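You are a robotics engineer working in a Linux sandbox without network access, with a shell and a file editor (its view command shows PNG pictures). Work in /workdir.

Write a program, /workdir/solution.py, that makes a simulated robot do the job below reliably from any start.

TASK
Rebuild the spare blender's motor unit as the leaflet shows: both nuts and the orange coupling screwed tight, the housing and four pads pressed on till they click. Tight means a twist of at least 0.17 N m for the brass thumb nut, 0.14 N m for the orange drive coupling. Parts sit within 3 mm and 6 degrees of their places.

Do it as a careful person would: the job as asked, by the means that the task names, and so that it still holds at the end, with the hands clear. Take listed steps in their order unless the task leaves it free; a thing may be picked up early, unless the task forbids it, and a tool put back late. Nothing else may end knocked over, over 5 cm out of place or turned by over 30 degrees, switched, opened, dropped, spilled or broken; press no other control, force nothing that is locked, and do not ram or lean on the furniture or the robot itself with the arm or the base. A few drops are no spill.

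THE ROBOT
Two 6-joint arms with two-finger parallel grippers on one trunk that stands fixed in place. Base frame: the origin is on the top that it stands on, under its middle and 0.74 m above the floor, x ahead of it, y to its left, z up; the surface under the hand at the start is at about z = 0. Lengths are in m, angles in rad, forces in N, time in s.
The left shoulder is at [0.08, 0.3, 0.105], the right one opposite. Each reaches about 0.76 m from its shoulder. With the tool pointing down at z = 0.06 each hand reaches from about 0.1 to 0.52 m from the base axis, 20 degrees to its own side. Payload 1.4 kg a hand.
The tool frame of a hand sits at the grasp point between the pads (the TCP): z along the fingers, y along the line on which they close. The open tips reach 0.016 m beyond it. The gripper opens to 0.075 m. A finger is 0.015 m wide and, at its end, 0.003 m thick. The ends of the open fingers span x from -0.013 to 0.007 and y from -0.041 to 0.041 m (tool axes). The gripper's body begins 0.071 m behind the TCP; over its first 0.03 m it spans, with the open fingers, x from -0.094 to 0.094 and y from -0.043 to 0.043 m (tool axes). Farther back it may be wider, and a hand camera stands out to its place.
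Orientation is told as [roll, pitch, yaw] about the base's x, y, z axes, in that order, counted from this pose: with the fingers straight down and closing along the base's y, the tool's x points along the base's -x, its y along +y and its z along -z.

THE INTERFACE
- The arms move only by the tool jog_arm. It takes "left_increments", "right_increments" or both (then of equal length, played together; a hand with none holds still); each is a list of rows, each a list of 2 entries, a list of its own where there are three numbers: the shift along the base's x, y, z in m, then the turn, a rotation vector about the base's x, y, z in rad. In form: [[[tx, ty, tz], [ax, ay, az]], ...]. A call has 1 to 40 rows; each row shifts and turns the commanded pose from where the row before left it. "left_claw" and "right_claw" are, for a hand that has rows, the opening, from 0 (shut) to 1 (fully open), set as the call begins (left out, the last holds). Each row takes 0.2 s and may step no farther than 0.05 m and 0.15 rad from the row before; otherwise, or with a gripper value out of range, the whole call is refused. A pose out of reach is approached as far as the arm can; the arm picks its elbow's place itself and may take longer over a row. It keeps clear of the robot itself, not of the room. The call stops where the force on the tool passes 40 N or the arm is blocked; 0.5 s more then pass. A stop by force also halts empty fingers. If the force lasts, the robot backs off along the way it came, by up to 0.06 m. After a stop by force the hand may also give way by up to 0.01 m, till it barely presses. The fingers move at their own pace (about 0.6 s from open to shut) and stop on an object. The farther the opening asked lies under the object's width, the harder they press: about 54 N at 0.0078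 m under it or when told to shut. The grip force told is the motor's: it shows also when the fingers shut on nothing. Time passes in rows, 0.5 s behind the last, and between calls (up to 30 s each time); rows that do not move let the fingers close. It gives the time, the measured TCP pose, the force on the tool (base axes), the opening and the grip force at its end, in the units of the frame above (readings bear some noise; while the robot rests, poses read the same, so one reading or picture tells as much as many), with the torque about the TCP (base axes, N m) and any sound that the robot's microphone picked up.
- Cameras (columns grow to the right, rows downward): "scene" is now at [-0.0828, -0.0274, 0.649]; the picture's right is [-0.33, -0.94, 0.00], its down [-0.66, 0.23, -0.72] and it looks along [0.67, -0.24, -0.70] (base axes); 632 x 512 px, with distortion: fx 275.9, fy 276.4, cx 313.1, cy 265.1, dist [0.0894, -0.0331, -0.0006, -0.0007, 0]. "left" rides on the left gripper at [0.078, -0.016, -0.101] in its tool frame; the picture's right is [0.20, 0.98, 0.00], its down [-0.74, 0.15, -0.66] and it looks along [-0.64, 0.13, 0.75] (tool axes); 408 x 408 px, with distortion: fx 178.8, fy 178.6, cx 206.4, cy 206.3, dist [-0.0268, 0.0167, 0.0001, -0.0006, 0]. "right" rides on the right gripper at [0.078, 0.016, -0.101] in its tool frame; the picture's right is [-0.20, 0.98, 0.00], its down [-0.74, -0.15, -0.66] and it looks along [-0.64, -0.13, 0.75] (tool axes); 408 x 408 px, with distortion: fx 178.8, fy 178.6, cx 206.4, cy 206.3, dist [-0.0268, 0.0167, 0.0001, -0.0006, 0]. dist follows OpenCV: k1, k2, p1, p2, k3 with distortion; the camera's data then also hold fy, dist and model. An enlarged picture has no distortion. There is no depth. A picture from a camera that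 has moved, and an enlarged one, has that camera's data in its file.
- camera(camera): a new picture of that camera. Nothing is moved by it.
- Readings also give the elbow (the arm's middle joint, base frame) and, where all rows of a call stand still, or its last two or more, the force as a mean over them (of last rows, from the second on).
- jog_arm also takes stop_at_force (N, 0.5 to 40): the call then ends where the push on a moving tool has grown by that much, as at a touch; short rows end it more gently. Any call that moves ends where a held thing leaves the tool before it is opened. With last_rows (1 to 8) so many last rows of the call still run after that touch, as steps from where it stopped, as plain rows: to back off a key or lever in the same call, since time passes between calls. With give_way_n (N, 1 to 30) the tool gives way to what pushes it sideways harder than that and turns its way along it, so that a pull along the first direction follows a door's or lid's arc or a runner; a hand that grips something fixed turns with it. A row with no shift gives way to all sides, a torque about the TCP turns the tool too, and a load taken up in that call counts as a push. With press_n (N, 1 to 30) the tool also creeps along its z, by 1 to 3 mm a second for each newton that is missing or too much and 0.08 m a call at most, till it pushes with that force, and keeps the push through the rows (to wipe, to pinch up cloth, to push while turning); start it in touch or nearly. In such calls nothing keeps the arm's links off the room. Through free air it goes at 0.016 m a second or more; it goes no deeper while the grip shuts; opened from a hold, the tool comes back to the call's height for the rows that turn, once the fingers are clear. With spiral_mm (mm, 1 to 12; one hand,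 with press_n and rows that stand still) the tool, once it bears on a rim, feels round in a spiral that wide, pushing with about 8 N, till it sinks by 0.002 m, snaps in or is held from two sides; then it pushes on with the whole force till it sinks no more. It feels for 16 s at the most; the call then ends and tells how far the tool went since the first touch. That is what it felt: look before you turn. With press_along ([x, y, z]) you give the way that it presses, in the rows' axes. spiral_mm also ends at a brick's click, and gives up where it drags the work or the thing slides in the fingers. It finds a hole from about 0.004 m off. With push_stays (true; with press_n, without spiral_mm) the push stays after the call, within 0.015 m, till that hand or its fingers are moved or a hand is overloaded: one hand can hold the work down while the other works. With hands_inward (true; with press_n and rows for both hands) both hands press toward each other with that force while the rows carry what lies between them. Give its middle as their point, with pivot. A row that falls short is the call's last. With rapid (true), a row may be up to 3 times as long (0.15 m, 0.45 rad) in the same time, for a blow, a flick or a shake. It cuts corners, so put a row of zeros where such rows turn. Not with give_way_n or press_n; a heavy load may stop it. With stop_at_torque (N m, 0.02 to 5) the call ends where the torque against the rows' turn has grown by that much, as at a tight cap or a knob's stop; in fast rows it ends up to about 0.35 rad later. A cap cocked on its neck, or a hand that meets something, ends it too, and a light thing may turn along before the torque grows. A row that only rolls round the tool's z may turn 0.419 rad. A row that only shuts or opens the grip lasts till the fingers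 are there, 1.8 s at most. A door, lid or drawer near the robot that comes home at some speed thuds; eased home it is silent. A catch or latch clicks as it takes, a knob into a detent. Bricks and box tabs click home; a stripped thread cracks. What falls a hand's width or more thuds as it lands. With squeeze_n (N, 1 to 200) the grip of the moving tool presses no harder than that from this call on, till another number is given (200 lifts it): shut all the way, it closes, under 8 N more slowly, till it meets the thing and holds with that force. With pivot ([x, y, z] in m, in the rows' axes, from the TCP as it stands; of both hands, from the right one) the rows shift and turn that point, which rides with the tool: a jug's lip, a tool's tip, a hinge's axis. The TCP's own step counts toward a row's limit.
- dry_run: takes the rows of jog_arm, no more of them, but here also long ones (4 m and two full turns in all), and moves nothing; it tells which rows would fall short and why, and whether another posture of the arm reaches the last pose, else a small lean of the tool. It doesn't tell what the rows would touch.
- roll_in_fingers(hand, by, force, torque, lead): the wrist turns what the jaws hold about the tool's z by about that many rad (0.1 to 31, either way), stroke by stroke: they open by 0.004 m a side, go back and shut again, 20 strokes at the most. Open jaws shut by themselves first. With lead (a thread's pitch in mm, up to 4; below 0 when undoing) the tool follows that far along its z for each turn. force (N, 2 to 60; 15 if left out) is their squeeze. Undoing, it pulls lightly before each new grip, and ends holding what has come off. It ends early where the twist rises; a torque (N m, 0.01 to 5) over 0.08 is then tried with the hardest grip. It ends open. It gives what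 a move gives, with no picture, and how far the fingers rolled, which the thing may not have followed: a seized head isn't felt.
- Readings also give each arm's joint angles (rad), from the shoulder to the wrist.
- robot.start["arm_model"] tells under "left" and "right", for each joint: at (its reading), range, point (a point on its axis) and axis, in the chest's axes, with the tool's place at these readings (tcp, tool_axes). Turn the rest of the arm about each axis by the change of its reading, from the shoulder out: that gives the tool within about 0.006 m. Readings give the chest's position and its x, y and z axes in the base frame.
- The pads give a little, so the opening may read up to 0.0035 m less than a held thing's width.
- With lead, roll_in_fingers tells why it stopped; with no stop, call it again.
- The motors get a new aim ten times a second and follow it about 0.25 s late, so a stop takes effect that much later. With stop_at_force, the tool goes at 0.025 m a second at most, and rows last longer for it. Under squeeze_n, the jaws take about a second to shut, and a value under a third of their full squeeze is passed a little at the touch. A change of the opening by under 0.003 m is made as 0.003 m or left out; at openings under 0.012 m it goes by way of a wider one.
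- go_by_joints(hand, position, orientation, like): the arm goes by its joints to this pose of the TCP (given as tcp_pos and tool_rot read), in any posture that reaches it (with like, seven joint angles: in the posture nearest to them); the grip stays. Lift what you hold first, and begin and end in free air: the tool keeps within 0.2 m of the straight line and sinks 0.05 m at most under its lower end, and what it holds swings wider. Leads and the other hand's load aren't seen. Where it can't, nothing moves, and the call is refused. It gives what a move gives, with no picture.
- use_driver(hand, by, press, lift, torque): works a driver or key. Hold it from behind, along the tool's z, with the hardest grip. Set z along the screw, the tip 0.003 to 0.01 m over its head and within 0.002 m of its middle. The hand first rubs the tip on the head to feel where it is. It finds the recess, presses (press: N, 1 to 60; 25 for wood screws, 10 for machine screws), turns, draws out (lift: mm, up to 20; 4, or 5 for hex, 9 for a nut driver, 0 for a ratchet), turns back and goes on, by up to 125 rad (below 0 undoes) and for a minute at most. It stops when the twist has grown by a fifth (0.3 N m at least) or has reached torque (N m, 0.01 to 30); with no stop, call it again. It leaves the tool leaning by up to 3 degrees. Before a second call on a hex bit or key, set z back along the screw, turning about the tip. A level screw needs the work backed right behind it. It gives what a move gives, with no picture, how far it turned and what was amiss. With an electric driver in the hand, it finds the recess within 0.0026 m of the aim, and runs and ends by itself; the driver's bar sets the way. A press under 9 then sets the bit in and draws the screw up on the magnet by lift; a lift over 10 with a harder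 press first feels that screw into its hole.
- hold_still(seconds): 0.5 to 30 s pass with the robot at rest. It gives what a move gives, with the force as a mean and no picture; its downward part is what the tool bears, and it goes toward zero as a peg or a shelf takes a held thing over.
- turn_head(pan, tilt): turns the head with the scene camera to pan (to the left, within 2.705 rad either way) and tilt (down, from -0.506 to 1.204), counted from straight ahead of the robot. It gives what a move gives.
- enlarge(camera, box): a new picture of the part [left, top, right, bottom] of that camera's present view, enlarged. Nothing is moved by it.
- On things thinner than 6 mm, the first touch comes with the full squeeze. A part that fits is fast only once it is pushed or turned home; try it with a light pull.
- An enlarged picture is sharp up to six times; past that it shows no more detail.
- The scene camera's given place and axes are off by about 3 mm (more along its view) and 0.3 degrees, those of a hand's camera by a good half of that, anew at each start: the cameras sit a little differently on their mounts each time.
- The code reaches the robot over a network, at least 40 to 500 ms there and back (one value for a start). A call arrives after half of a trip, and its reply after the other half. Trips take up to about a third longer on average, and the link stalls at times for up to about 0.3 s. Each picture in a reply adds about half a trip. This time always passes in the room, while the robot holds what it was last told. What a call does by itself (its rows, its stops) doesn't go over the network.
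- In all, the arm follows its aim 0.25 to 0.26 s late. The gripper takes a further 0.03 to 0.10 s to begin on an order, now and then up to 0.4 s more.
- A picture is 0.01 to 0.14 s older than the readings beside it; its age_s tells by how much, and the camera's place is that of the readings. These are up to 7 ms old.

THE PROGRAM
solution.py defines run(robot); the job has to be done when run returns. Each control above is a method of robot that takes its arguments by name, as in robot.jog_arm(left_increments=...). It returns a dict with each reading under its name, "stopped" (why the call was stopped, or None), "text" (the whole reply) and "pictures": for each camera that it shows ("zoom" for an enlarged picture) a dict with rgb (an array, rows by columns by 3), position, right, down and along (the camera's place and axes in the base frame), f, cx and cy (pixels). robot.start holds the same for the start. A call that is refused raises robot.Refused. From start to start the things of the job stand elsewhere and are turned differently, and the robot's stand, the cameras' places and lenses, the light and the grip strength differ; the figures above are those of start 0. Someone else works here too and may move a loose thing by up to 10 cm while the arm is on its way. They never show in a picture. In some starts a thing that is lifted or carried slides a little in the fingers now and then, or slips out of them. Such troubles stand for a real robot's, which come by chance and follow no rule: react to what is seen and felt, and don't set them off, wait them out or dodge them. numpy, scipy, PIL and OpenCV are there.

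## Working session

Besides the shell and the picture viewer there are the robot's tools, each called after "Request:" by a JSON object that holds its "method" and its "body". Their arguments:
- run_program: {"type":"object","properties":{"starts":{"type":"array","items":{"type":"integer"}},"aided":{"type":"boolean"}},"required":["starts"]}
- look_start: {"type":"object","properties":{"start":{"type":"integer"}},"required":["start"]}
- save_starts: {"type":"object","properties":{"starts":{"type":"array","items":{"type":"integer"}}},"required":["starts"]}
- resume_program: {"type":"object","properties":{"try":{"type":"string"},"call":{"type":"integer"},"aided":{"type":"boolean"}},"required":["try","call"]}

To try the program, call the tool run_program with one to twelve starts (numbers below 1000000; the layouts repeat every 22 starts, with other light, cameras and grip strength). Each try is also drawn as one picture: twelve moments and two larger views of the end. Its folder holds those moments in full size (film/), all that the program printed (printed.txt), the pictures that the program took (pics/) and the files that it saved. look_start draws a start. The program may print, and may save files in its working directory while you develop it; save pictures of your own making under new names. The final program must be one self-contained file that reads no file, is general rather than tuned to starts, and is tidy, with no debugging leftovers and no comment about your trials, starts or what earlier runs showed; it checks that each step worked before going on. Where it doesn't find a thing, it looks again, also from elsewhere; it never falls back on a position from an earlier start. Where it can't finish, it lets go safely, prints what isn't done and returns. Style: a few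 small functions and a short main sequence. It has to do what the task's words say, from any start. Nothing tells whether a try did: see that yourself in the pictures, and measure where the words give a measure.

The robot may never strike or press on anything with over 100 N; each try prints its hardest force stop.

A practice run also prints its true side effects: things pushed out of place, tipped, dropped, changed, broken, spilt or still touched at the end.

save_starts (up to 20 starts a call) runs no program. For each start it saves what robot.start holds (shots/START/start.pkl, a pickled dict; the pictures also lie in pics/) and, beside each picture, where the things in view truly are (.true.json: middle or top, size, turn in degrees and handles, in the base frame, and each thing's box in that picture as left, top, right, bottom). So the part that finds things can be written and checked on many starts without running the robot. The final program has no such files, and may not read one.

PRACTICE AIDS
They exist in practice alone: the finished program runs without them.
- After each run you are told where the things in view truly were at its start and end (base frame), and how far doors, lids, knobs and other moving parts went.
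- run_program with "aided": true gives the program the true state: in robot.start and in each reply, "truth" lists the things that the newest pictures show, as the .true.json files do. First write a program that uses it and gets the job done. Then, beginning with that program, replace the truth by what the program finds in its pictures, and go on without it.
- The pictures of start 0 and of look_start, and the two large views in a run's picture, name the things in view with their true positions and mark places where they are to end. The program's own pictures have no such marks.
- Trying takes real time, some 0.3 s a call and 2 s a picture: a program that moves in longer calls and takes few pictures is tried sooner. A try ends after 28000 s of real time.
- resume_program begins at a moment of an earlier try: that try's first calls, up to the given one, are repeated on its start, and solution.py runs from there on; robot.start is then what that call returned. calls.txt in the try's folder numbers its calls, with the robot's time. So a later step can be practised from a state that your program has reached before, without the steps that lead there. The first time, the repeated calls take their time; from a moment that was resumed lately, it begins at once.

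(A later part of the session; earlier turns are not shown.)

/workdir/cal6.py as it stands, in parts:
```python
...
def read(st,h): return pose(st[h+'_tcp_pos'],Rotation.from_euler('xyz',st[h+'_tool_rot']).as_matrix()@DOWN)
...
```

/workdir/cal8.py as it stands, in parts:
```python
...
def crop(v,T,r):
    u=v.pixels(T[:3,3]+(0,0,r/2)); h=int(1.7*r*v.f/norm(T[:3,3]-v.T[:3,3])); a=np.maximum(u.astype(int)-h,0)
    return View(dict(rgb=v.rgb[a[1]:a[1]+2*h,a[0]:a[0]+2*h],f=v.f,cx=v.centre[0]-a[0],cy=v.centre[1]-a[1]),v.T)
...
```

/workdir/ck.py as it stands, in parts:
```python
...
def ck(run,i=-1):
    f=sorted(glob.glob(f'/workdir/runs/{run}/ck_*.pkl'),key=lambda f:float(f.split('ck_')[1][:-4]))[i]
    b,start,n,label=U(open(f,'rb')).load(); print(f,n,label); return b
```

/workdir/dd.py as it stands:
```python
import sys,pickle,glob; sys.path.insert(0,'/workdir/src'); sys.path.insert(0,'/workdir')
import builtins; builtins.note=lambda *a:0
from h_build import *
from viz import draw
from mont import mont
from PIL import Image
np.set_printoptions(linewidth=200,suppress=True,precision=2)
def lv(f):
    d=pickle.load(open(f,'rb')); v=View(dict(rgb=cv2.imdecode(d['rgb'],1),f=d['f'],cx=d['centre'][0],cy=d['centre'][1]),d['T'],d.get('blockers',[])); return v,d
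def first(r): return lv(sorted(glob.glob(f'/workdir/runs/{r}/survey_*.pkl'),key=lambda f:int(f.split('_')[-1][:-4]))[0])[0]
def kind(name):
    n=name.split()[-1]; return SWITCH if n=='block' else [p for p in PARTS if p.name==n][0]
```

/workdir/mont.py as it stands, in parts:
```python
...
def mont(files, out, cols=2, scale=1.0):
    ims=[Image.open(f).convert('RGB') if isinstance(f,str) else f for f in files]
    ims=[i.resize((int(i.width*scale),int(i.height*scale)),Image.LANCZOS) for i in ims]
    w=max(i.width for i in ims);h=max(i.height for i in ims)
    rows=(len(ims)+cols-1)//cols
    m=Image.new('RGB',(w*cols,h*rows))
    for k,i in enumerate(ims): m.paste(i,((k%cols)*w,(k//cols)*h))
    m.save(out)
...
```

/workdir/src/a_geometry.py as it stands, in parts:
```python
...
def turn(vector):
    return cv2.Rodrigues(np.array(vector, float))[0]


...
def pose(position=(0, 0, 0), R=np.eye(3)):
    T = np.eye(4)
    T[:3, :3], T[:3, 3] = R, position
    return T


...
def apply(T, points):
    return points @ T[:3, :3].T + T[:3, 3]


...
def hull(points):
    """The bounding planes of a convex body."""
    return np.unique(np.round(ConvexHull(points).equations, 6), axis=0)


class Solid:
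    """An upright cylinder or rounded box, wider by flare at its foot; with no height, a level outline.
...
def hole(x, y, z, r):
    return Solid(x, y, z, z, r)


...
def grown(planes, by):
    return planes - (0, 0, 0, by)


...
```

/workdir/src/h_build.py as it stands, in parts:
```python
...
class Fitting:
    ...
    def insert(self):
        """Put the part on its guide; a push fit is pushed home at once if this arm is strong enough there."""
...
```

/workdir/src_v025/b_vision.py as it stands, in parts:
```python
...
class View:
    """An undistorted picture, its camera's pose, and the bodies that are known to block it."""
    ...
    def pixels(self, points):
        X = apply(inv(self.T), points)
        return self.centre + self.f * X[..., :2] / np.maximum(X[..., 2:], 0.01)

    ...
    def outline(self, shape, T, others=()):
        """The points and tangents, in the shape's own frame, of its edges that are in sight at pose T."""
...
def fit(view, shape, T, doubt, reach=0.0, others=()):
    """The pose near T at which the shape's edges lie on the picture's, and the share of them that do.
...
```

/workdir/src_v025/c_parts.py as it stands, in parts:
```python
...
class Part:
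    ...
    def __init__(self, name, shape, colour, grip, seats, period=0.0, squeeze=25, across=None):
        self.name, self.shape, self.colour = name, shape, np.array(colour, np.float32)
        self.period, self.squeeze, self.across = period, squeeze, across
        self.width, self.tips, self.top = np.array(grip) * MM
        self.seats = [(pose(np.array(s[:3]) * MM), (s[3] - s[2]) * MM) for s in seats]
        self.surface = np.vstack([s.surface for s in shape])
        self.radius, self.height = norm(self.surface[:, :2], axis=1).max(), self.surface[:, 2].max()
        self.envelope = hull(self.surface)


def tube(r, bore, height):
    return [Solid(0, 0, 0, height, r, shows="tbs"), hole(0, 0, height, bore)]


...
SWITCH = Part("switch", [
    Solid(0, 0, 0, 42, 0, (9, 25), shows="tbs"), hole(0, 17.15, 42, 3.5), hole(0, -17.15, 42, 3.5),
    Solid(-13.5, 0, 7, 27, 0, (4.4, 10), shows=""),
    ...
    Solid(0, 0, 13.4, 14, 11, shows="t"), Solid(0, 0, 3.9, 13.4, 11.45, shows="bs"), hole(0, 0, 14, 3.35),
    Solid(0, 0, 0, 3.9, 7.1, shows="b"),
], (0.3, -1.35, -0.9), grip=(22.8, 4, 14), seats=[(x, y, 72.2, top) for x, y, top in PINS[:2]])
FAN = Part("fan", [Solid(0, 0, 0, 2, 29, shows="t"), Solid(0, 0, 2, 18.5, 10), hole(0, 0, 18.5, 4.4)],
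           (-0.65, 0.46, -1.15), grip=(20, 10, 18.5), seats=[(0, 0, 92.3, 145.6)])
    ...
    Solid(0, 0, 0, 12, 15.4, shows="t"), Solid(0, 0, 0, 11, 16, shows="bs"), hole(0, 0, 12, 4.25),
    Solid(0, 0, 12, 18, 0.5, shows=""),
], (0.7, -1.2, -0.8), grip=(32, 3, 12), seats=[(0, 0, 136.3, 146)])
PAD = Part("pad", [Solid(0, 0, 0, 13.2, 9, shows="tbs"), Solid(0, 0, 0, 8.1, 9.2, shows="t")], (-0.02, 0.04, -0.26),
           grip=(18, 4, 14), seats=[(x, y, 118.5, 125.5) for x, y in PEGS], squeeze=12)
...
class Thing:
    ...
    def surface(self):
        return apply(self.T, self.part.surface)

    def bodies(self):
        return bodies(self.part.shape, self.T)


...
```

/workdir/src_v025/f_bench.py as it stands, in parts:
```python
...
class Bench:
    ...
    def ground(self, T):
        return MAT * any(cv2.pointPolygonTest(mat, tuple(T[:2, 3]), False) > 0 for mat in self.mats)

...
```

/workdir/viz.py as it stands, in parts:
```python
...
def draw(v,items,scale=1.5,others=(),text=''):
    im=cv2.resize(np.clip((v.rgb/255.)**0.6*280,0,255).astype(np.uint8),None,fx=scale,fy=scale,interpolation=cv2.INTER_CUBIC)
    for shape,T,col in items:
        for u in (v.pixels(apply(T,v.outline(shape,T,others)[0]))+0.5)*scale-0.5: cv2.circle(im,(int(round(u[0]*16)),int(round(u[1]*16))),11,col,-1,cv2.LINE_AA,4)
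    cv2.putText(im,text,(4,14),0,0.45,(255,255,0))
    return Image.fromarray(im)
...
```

View /tmp/a.png

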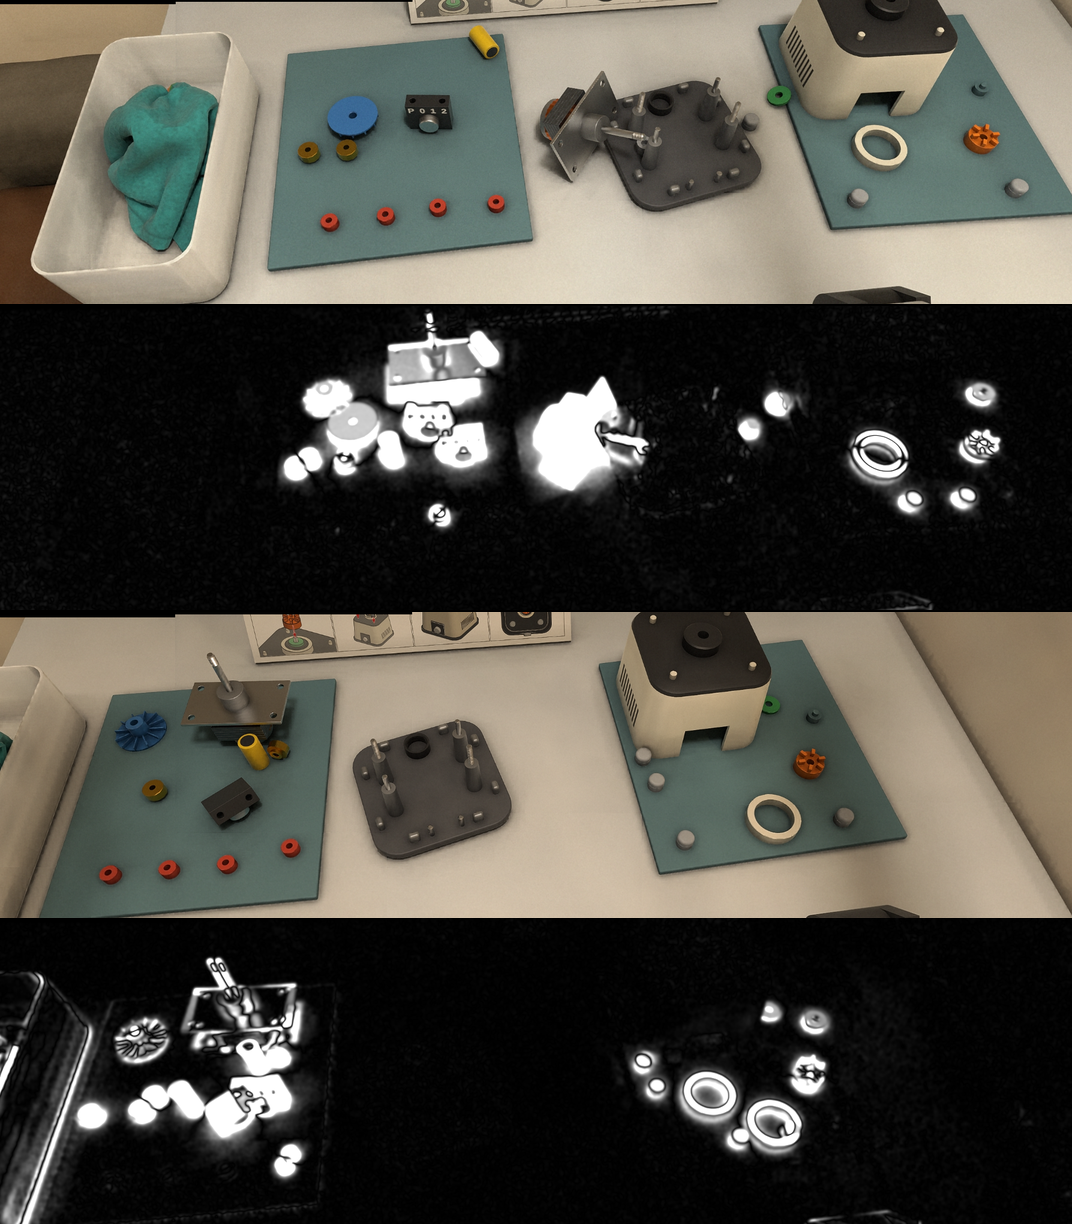

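```bash
cd /workdir; cat ed.py; python - <<'E'
import re
p='src/c_parts.py'; s=open(p).read()
s=s.replace('''    return [Solid(0, 0, 0, height, r, shows="tbs"), hole(0, 0, height, bore)]''','''    return [Solid(0, 0, 0, height, r, shows="tbs"), hole(0, 0, height, bore), hole(0, 0, 0, bore)]''')
s=s.replace('''    Solid(0, 0, 0, 42, 0, (9, 25), shows="tbs"), hole(0, 17.15, 42, 3.5), hole(0, -17.15, 42, 3.5),''','''    Solid(0, 0, 0, 42, 0, (9, 25), shows="tbs"), *[hole(0, y, z, 3.5) for y in (17.15, -17.15) for z in (0, 42)],''')
s=s.replace('''    Solid(0, 0, 0, 3.9, 7.1, shows="b"),''','''    Solid(0, 0, 0, 3.9, 7.1, shows="b"), hole(0, 0, 0, 3.35),''')
s=s.replace('''Solid(0, 0, 2, 18.5, 10), hole(0, 0, 18.5, 4.4)],''','''Solid(0, 0, 2, 18.5, 10), hole(0, 0, 18.5, 4.4), hole(0, 0, 0, 4.4)],''')
s=s.replace('''    Solid(0, 0, 12, 18, 0.5, shows=""),''','''    Solid(0, 0, 12, 18, 0.5, shows=""), hole(0, 0, 0, 4.25),''')
s=s.replace('''Solid(0, 0, 0, 8.1, 9.2, shows="t")],''','''Solid(0, 0, 0, 8.1, 9.2, shows="t"), hole(0, 0, 0, 4)],''')
s=s.replace('''        self.envelope = hull(self.surface)
''','''        self.envelope, self.middle = hull(self.surface), self.surface.mean(0) * (0, 0, 1)
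''')
open(p,'w').write(s)
E
cat > /tmp/t1.py <<'E'
import sys; sys.path.insert(0,'/workdir')
from dd import *
from ck import ck
import time
def attitudes(part):
    for lean in np.radians((0,65,90,115,180)):
        level=abs(np.sin(lean))<0.1
        for yaw in np.arange(0,part.period+0.01 if level else 2*np.pi,np.pi/8):
            for spin in np.arange(0,0.01 if level else max(part.period,0.01),np.pi/2):
                yield turn((0,0,yaw))@turn((0,lean,0))@turn((0,0,spin))
def laid(part,R,point):
    return pose((*point[:2]-(R@part.middle)[:2],point[2]-(part.surface@R[2]).min()),R)
def shrunk(v,s):
    s=min(s,1); rgb=cv2.resize(v.rgb,None,fx=s,fy=s,interpolation=cv2.INTER_AREA); c=(v.centre+0.5)*s-0.5
    return View(dict(rgb=rgb,f=v.f*s,cx=c[0],cy=c[1]),v.T,v.blockers)
def merit(v,part,T,score):
    P,D=v.outline(part.shape,T); return (score-0.4)*len(P)
def lying(v,part,point,reach):
    size=norm(part.surface-part.middle,axis=1).max()
    small=shrunk(v,45*norm(point-v.T[:3,3])/size/v.f); doubt=(reach,0.006,0.2,0.2)
    fits=[fit(small,part.shape,laid(part,R,point),doubt,reach) for R in attitudes(part)]
    fits.sort(key=lambda f:-merit(small,part,*f))
    fits=[fit(v,part.shape,T,(0.004,0.004,0.1,0.1)) for T,_ in fits[:10]]
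    return sorted(fits,key=lambda f:-merit(v,part,*f))
if __name__=='__main__':
  rng=np.random.default_rng(0); ims=[]
  for f in sorted(glob.glob('/workdir/runs/026_*/near*.pkl')):
    v,d=lv(f); t=d['truth']; part=kind(t['name']); b=ck(f.split('/')[-2]); c=np.array(t['centre'])
    v.blockers=list(v.blockers)+[grown(x,0.002) for th in b.things if norm(th.T[:2,3]-c[:2])<0.15 and not(th.part is part and norm(th.T[:2,3]-c[:2])<0.02) for x in th.bodies()]
    p=c+rng.normal(0,0.007,3); p[2]=b.ground(pose(c)); t0=time.time(); F=lying(v,part,p,0.03)
    print(f[-22:],part.name,t['tilt'],'%.1fs'%(time.time()-t0),[(round(s,2),round(merit(v,part,T,s)),round(np.degrees(np.arccos(T[2,2])))) for T,s in F[:10:2]],(apply(F[0][0],np.array([0,0,part.height/2]))-c)*1000)
    ims.append(draw(v,[(part.shape,F[0][0],(0,255,0))],1,(),'%s %.2f'%(part.name,F[0][1])))
  mont(ims,'/tmp/a.png',4,1)
E
OMP_NUM_THREADS=1 python /tmp/t1.py | grep -v "^/workdir"
```

```text
def sub(f,a,b):
    p='/workdir/src/'+f; s=open(p).read(); assert s.count(a)==1,(f,a,s.count(a)); open(p,'w').write(s.replace(a,b))
def between(f,a,b,new):
    p='/workdir/src/'+f; s=open(p).read(); i=s.index(a); j=s.index(b,i); open(p,'w').write(s[:i]+new+s[j:])
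/026_start0/near10.pkl washer 23 2.8s [(0.91, 59, 23), (0.88, 56, 24), (0.67, 32, 62), (0.64, 28, 118), (0.63, 27, 117)] [ 5.7 -5.6 -5.7]
s/026_start0/near7.pkl motor 66 7.6s [(0.8, 178, 66), (0.41, 4, 65), (0.39, -2, 117), (0.32, -17, 118), (0.34, -19, 118)] [ 4.1 -1.1 -1.6]
s/026_start0/near8.pkl fan 180 3.0s [(0.93, 35, 177), (0.69, 19, 92), (0.64, 16, 89), (0.58, 12, 88), (0.53, 10, 85)] [ 1.1 -0.9 -3.4]
/026_start1/near12.pkl nut 180 4.2s [(0.84, 50, 2), (0.71, 36, 54), (0.64, 27, 56), (0.62, 25, 69), (0.49, 15, 122)] [ 2.2 -4.8 -2.7]
s/026_start1/near2.pkl capacitor 90 2.8s [(0.78, 67, 87), (0.87, 59, 89), (0.58, 25, 108), (0.58, 25, 108), (0.53, 17, 124)] [-5.8 -3.3  5.1]
s/026_start1/near4.pkl mount 90 2.7s [(0.83, 52, 90), (0.83, 52, 90), (0.83, 52, 90), (0.81, 50, 68), (0.66, 32, 117)] [ 3.5 -2.6  0. ]
s/026_start2/near1.pkl switch 119 13.9s [(0.67, 72, 59), (0.52, 33, 53), (0.53, 25, 102), (0.48, 21, 129), (0.44, 8, 113)] [-12.8   3.9  -2.3]
/026_start2/near11.pkl nut 90 2.8s [(0.85, 61, 92), (0.73, 45, 95), (0.68, 33, 80), (0.63, 26, 80), (0.54, 21, 65)] [-12.5   2.8 -10.7]
s/026_start3/near2.pkl capacitor 90 3.5s [(0.8, 71, 88), (0.88, 61, 89), (0.87, 59, 89), (0.61, 38, 68), (0.66, 33, 105)] [-3.7 -2.1 -1.2]
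/026_start6/near10.pkl washer 20 2.9s [(0.91, 59, 19), (0.83, 54, 112), (0.71, 37, 112), (0.54, 21, 121), (0.53, 16, 89)] [ -9.4 -12.4  -6. ]
s/026_start6/near2.pkl capacitor 90 0.2s [(0.0, 0, 0), (0.0, 0, 65), (0.0, 0, 65), (0.0, 0, 65), (0.0, 0, 65)] [-7.1 -1.5  9.6]
s/026_start6/near8.pkl fan 180 2.4s [(0.94, 34, 179), (0.72, 24, 80), (0.71, 23, 80), (0.48, 6, 99), (0.35, -3, 106)] [-4.8  4.4 -4.9]
s/026_start6/near9.pkl ring 13 3.1s [(0.62, 15, 61), (0.5, 7, 52), (0.53, 6, 62), (0.41, 1, 99), (0.4, 0, 75)] [-0.1 -7.3 -1.4]
/026_start7/near10.pkl washer 19 3.0s [(0.95, 64, 162), (0.77, 44, 53), (0.53, 15, 99), (0.53, 15, 99), (0.44, 6, 68)] [ 5.9 -2.   1. ]
/026_start7/near12.pkl nut 180 0.7s [(0.0, 0, 65), (0.0, 0, 65), (0.0, 0, 65), (0.0, 0, 65), (0.0, 0, 65)] [8.6 3.5 4.5]
s/026_start7/near2.pkl capacitor 90 2.6s [(0.81, 74, 88), (0.89, 62, 89), (0.65, 31, 80), (0.56, 29, 72), (0.59, 27, 108)] [-0.2 -0.7  0.6]
```

View /tmp/a.png

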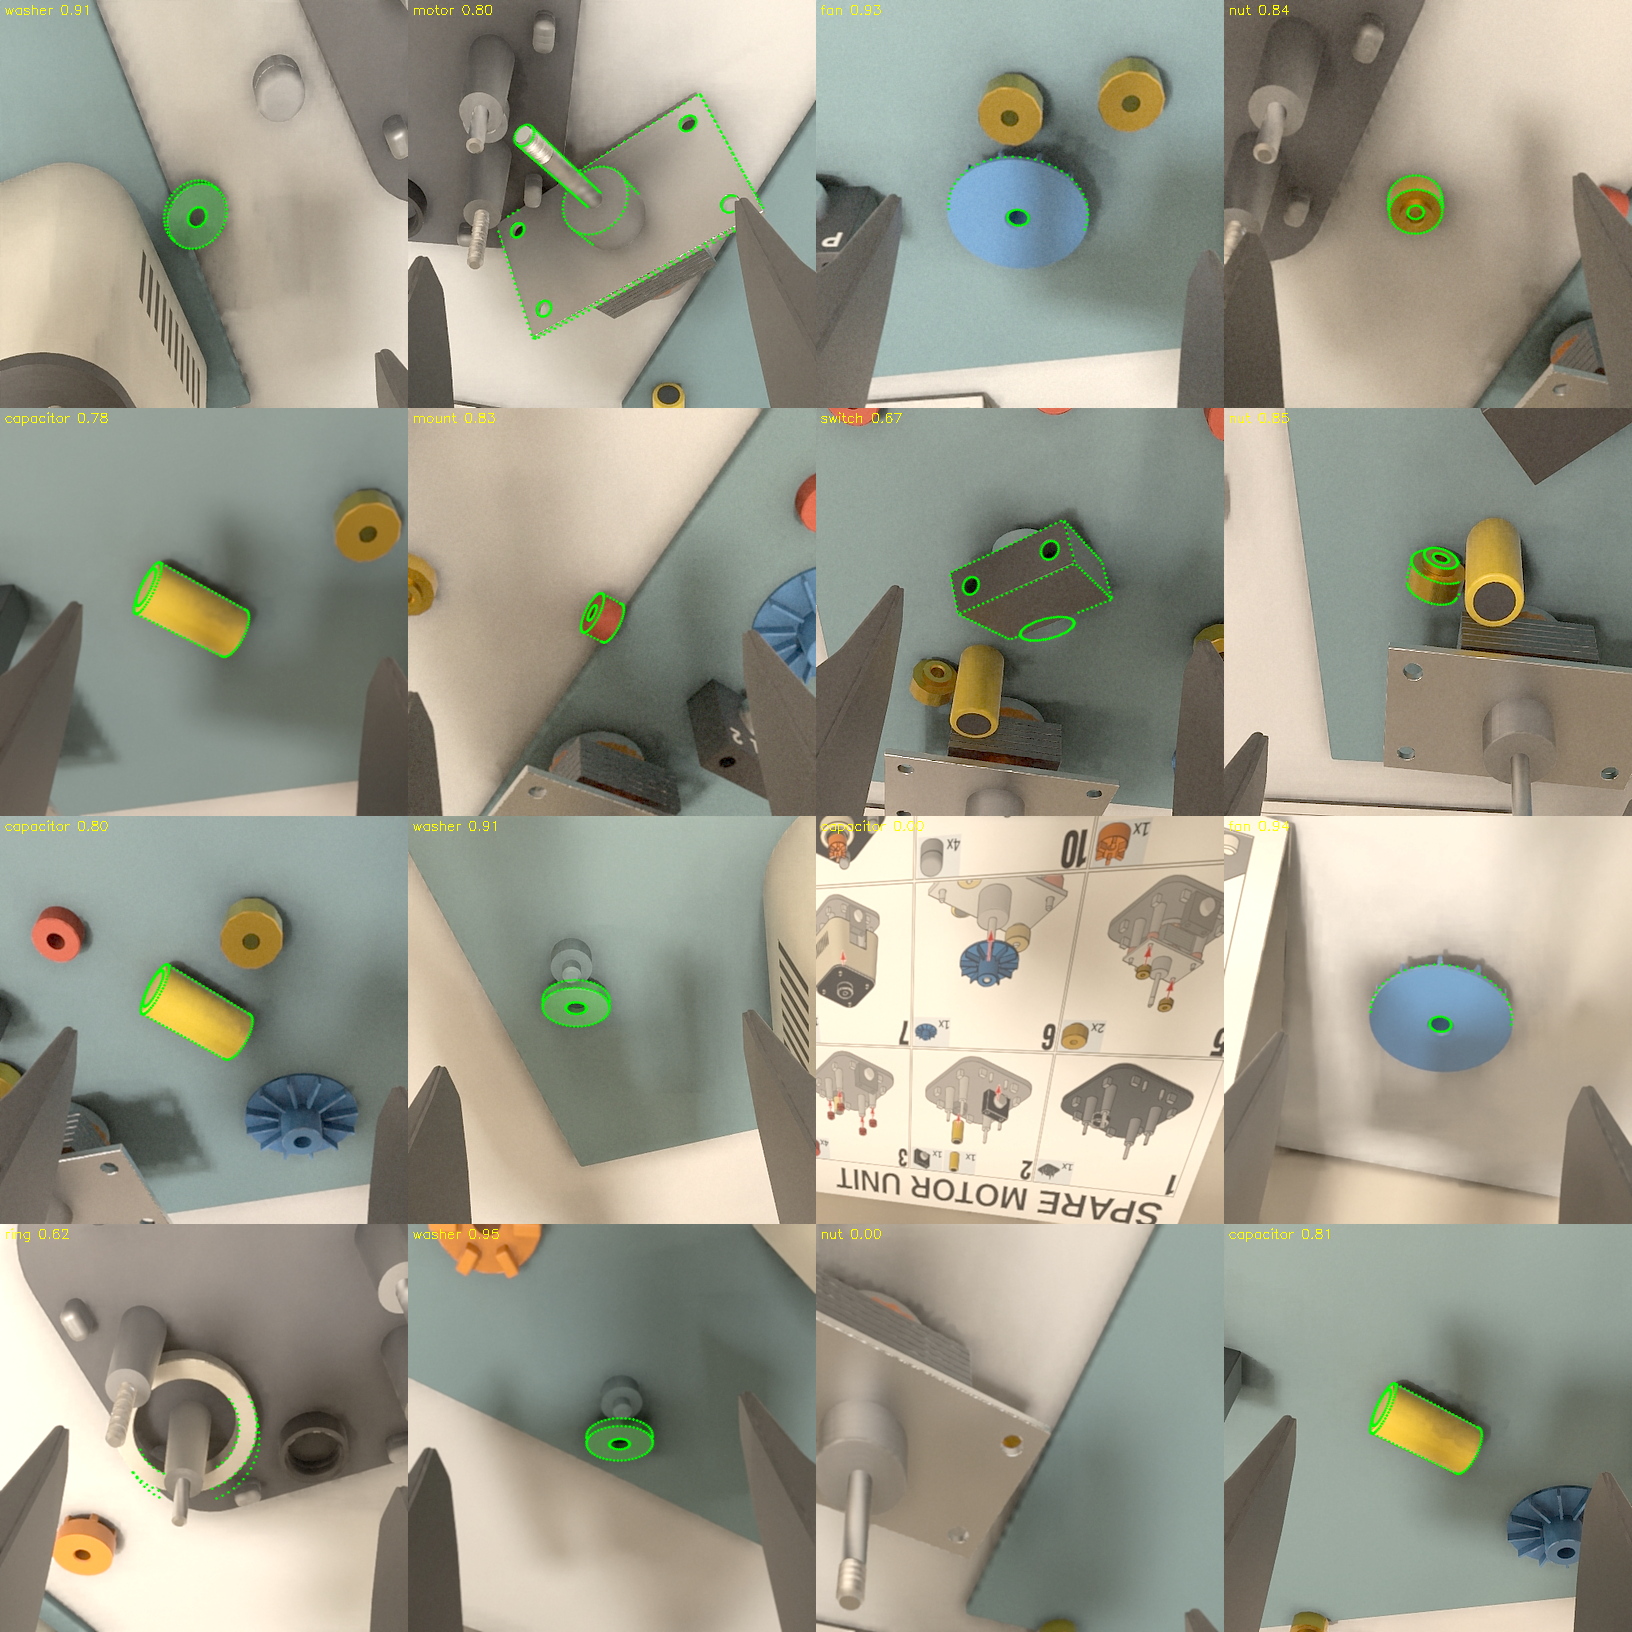

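```bash
cd /workdir; cat > /tmp/t2.py <<'E'
import sys; sys.path.insert(0,'/workdir'); sys.path.insert(0,'/tmp')
from t1 import *
ims=[]
for f,lean in (('026_start1/near12',180),('026_start2/near11',90)):
    v,d=lv(f'runs/{f}.pkl'); t=d['truth']; c=np.array(t['centre']); p=c.copy(); p[2]=0 if lean==180 else 0.008
    F=lying(v,NUT,p,0.03)
    T0=F[0][0]; flip=T0@pose((0,0,0.014),turn((np.pi,0,0)))
    for T in (T0,flip):
        T,s=fit(v,NUT.shape,T,(0.004,0.004,0.1,0.1),0.003); u=v.pixels(apply(T,NUT.middle)).astype(int)
        print(s,merit(v,NUT,T,s),T[2,2])
        ims.append(draw(v,[(NUT.shape,T,(0,255,0))],5).crop((u[0]*5-200,u[1]*5-200,u[0]*5+200,u[1]*5+200)))
mont(ims,'/tmp/a.png',4,1)
E
OMP_NUM_THREADS=1 python /tmp/t2.py
```

```text
0.7125 50.0 -0.9993575390455541
0.8333333333333334 49.4 0.99960921201021
0.8344370860927153 65.60000000000001 -0.021286302949664836
0.5846153846153846 24.0 0.11047516204787447
```

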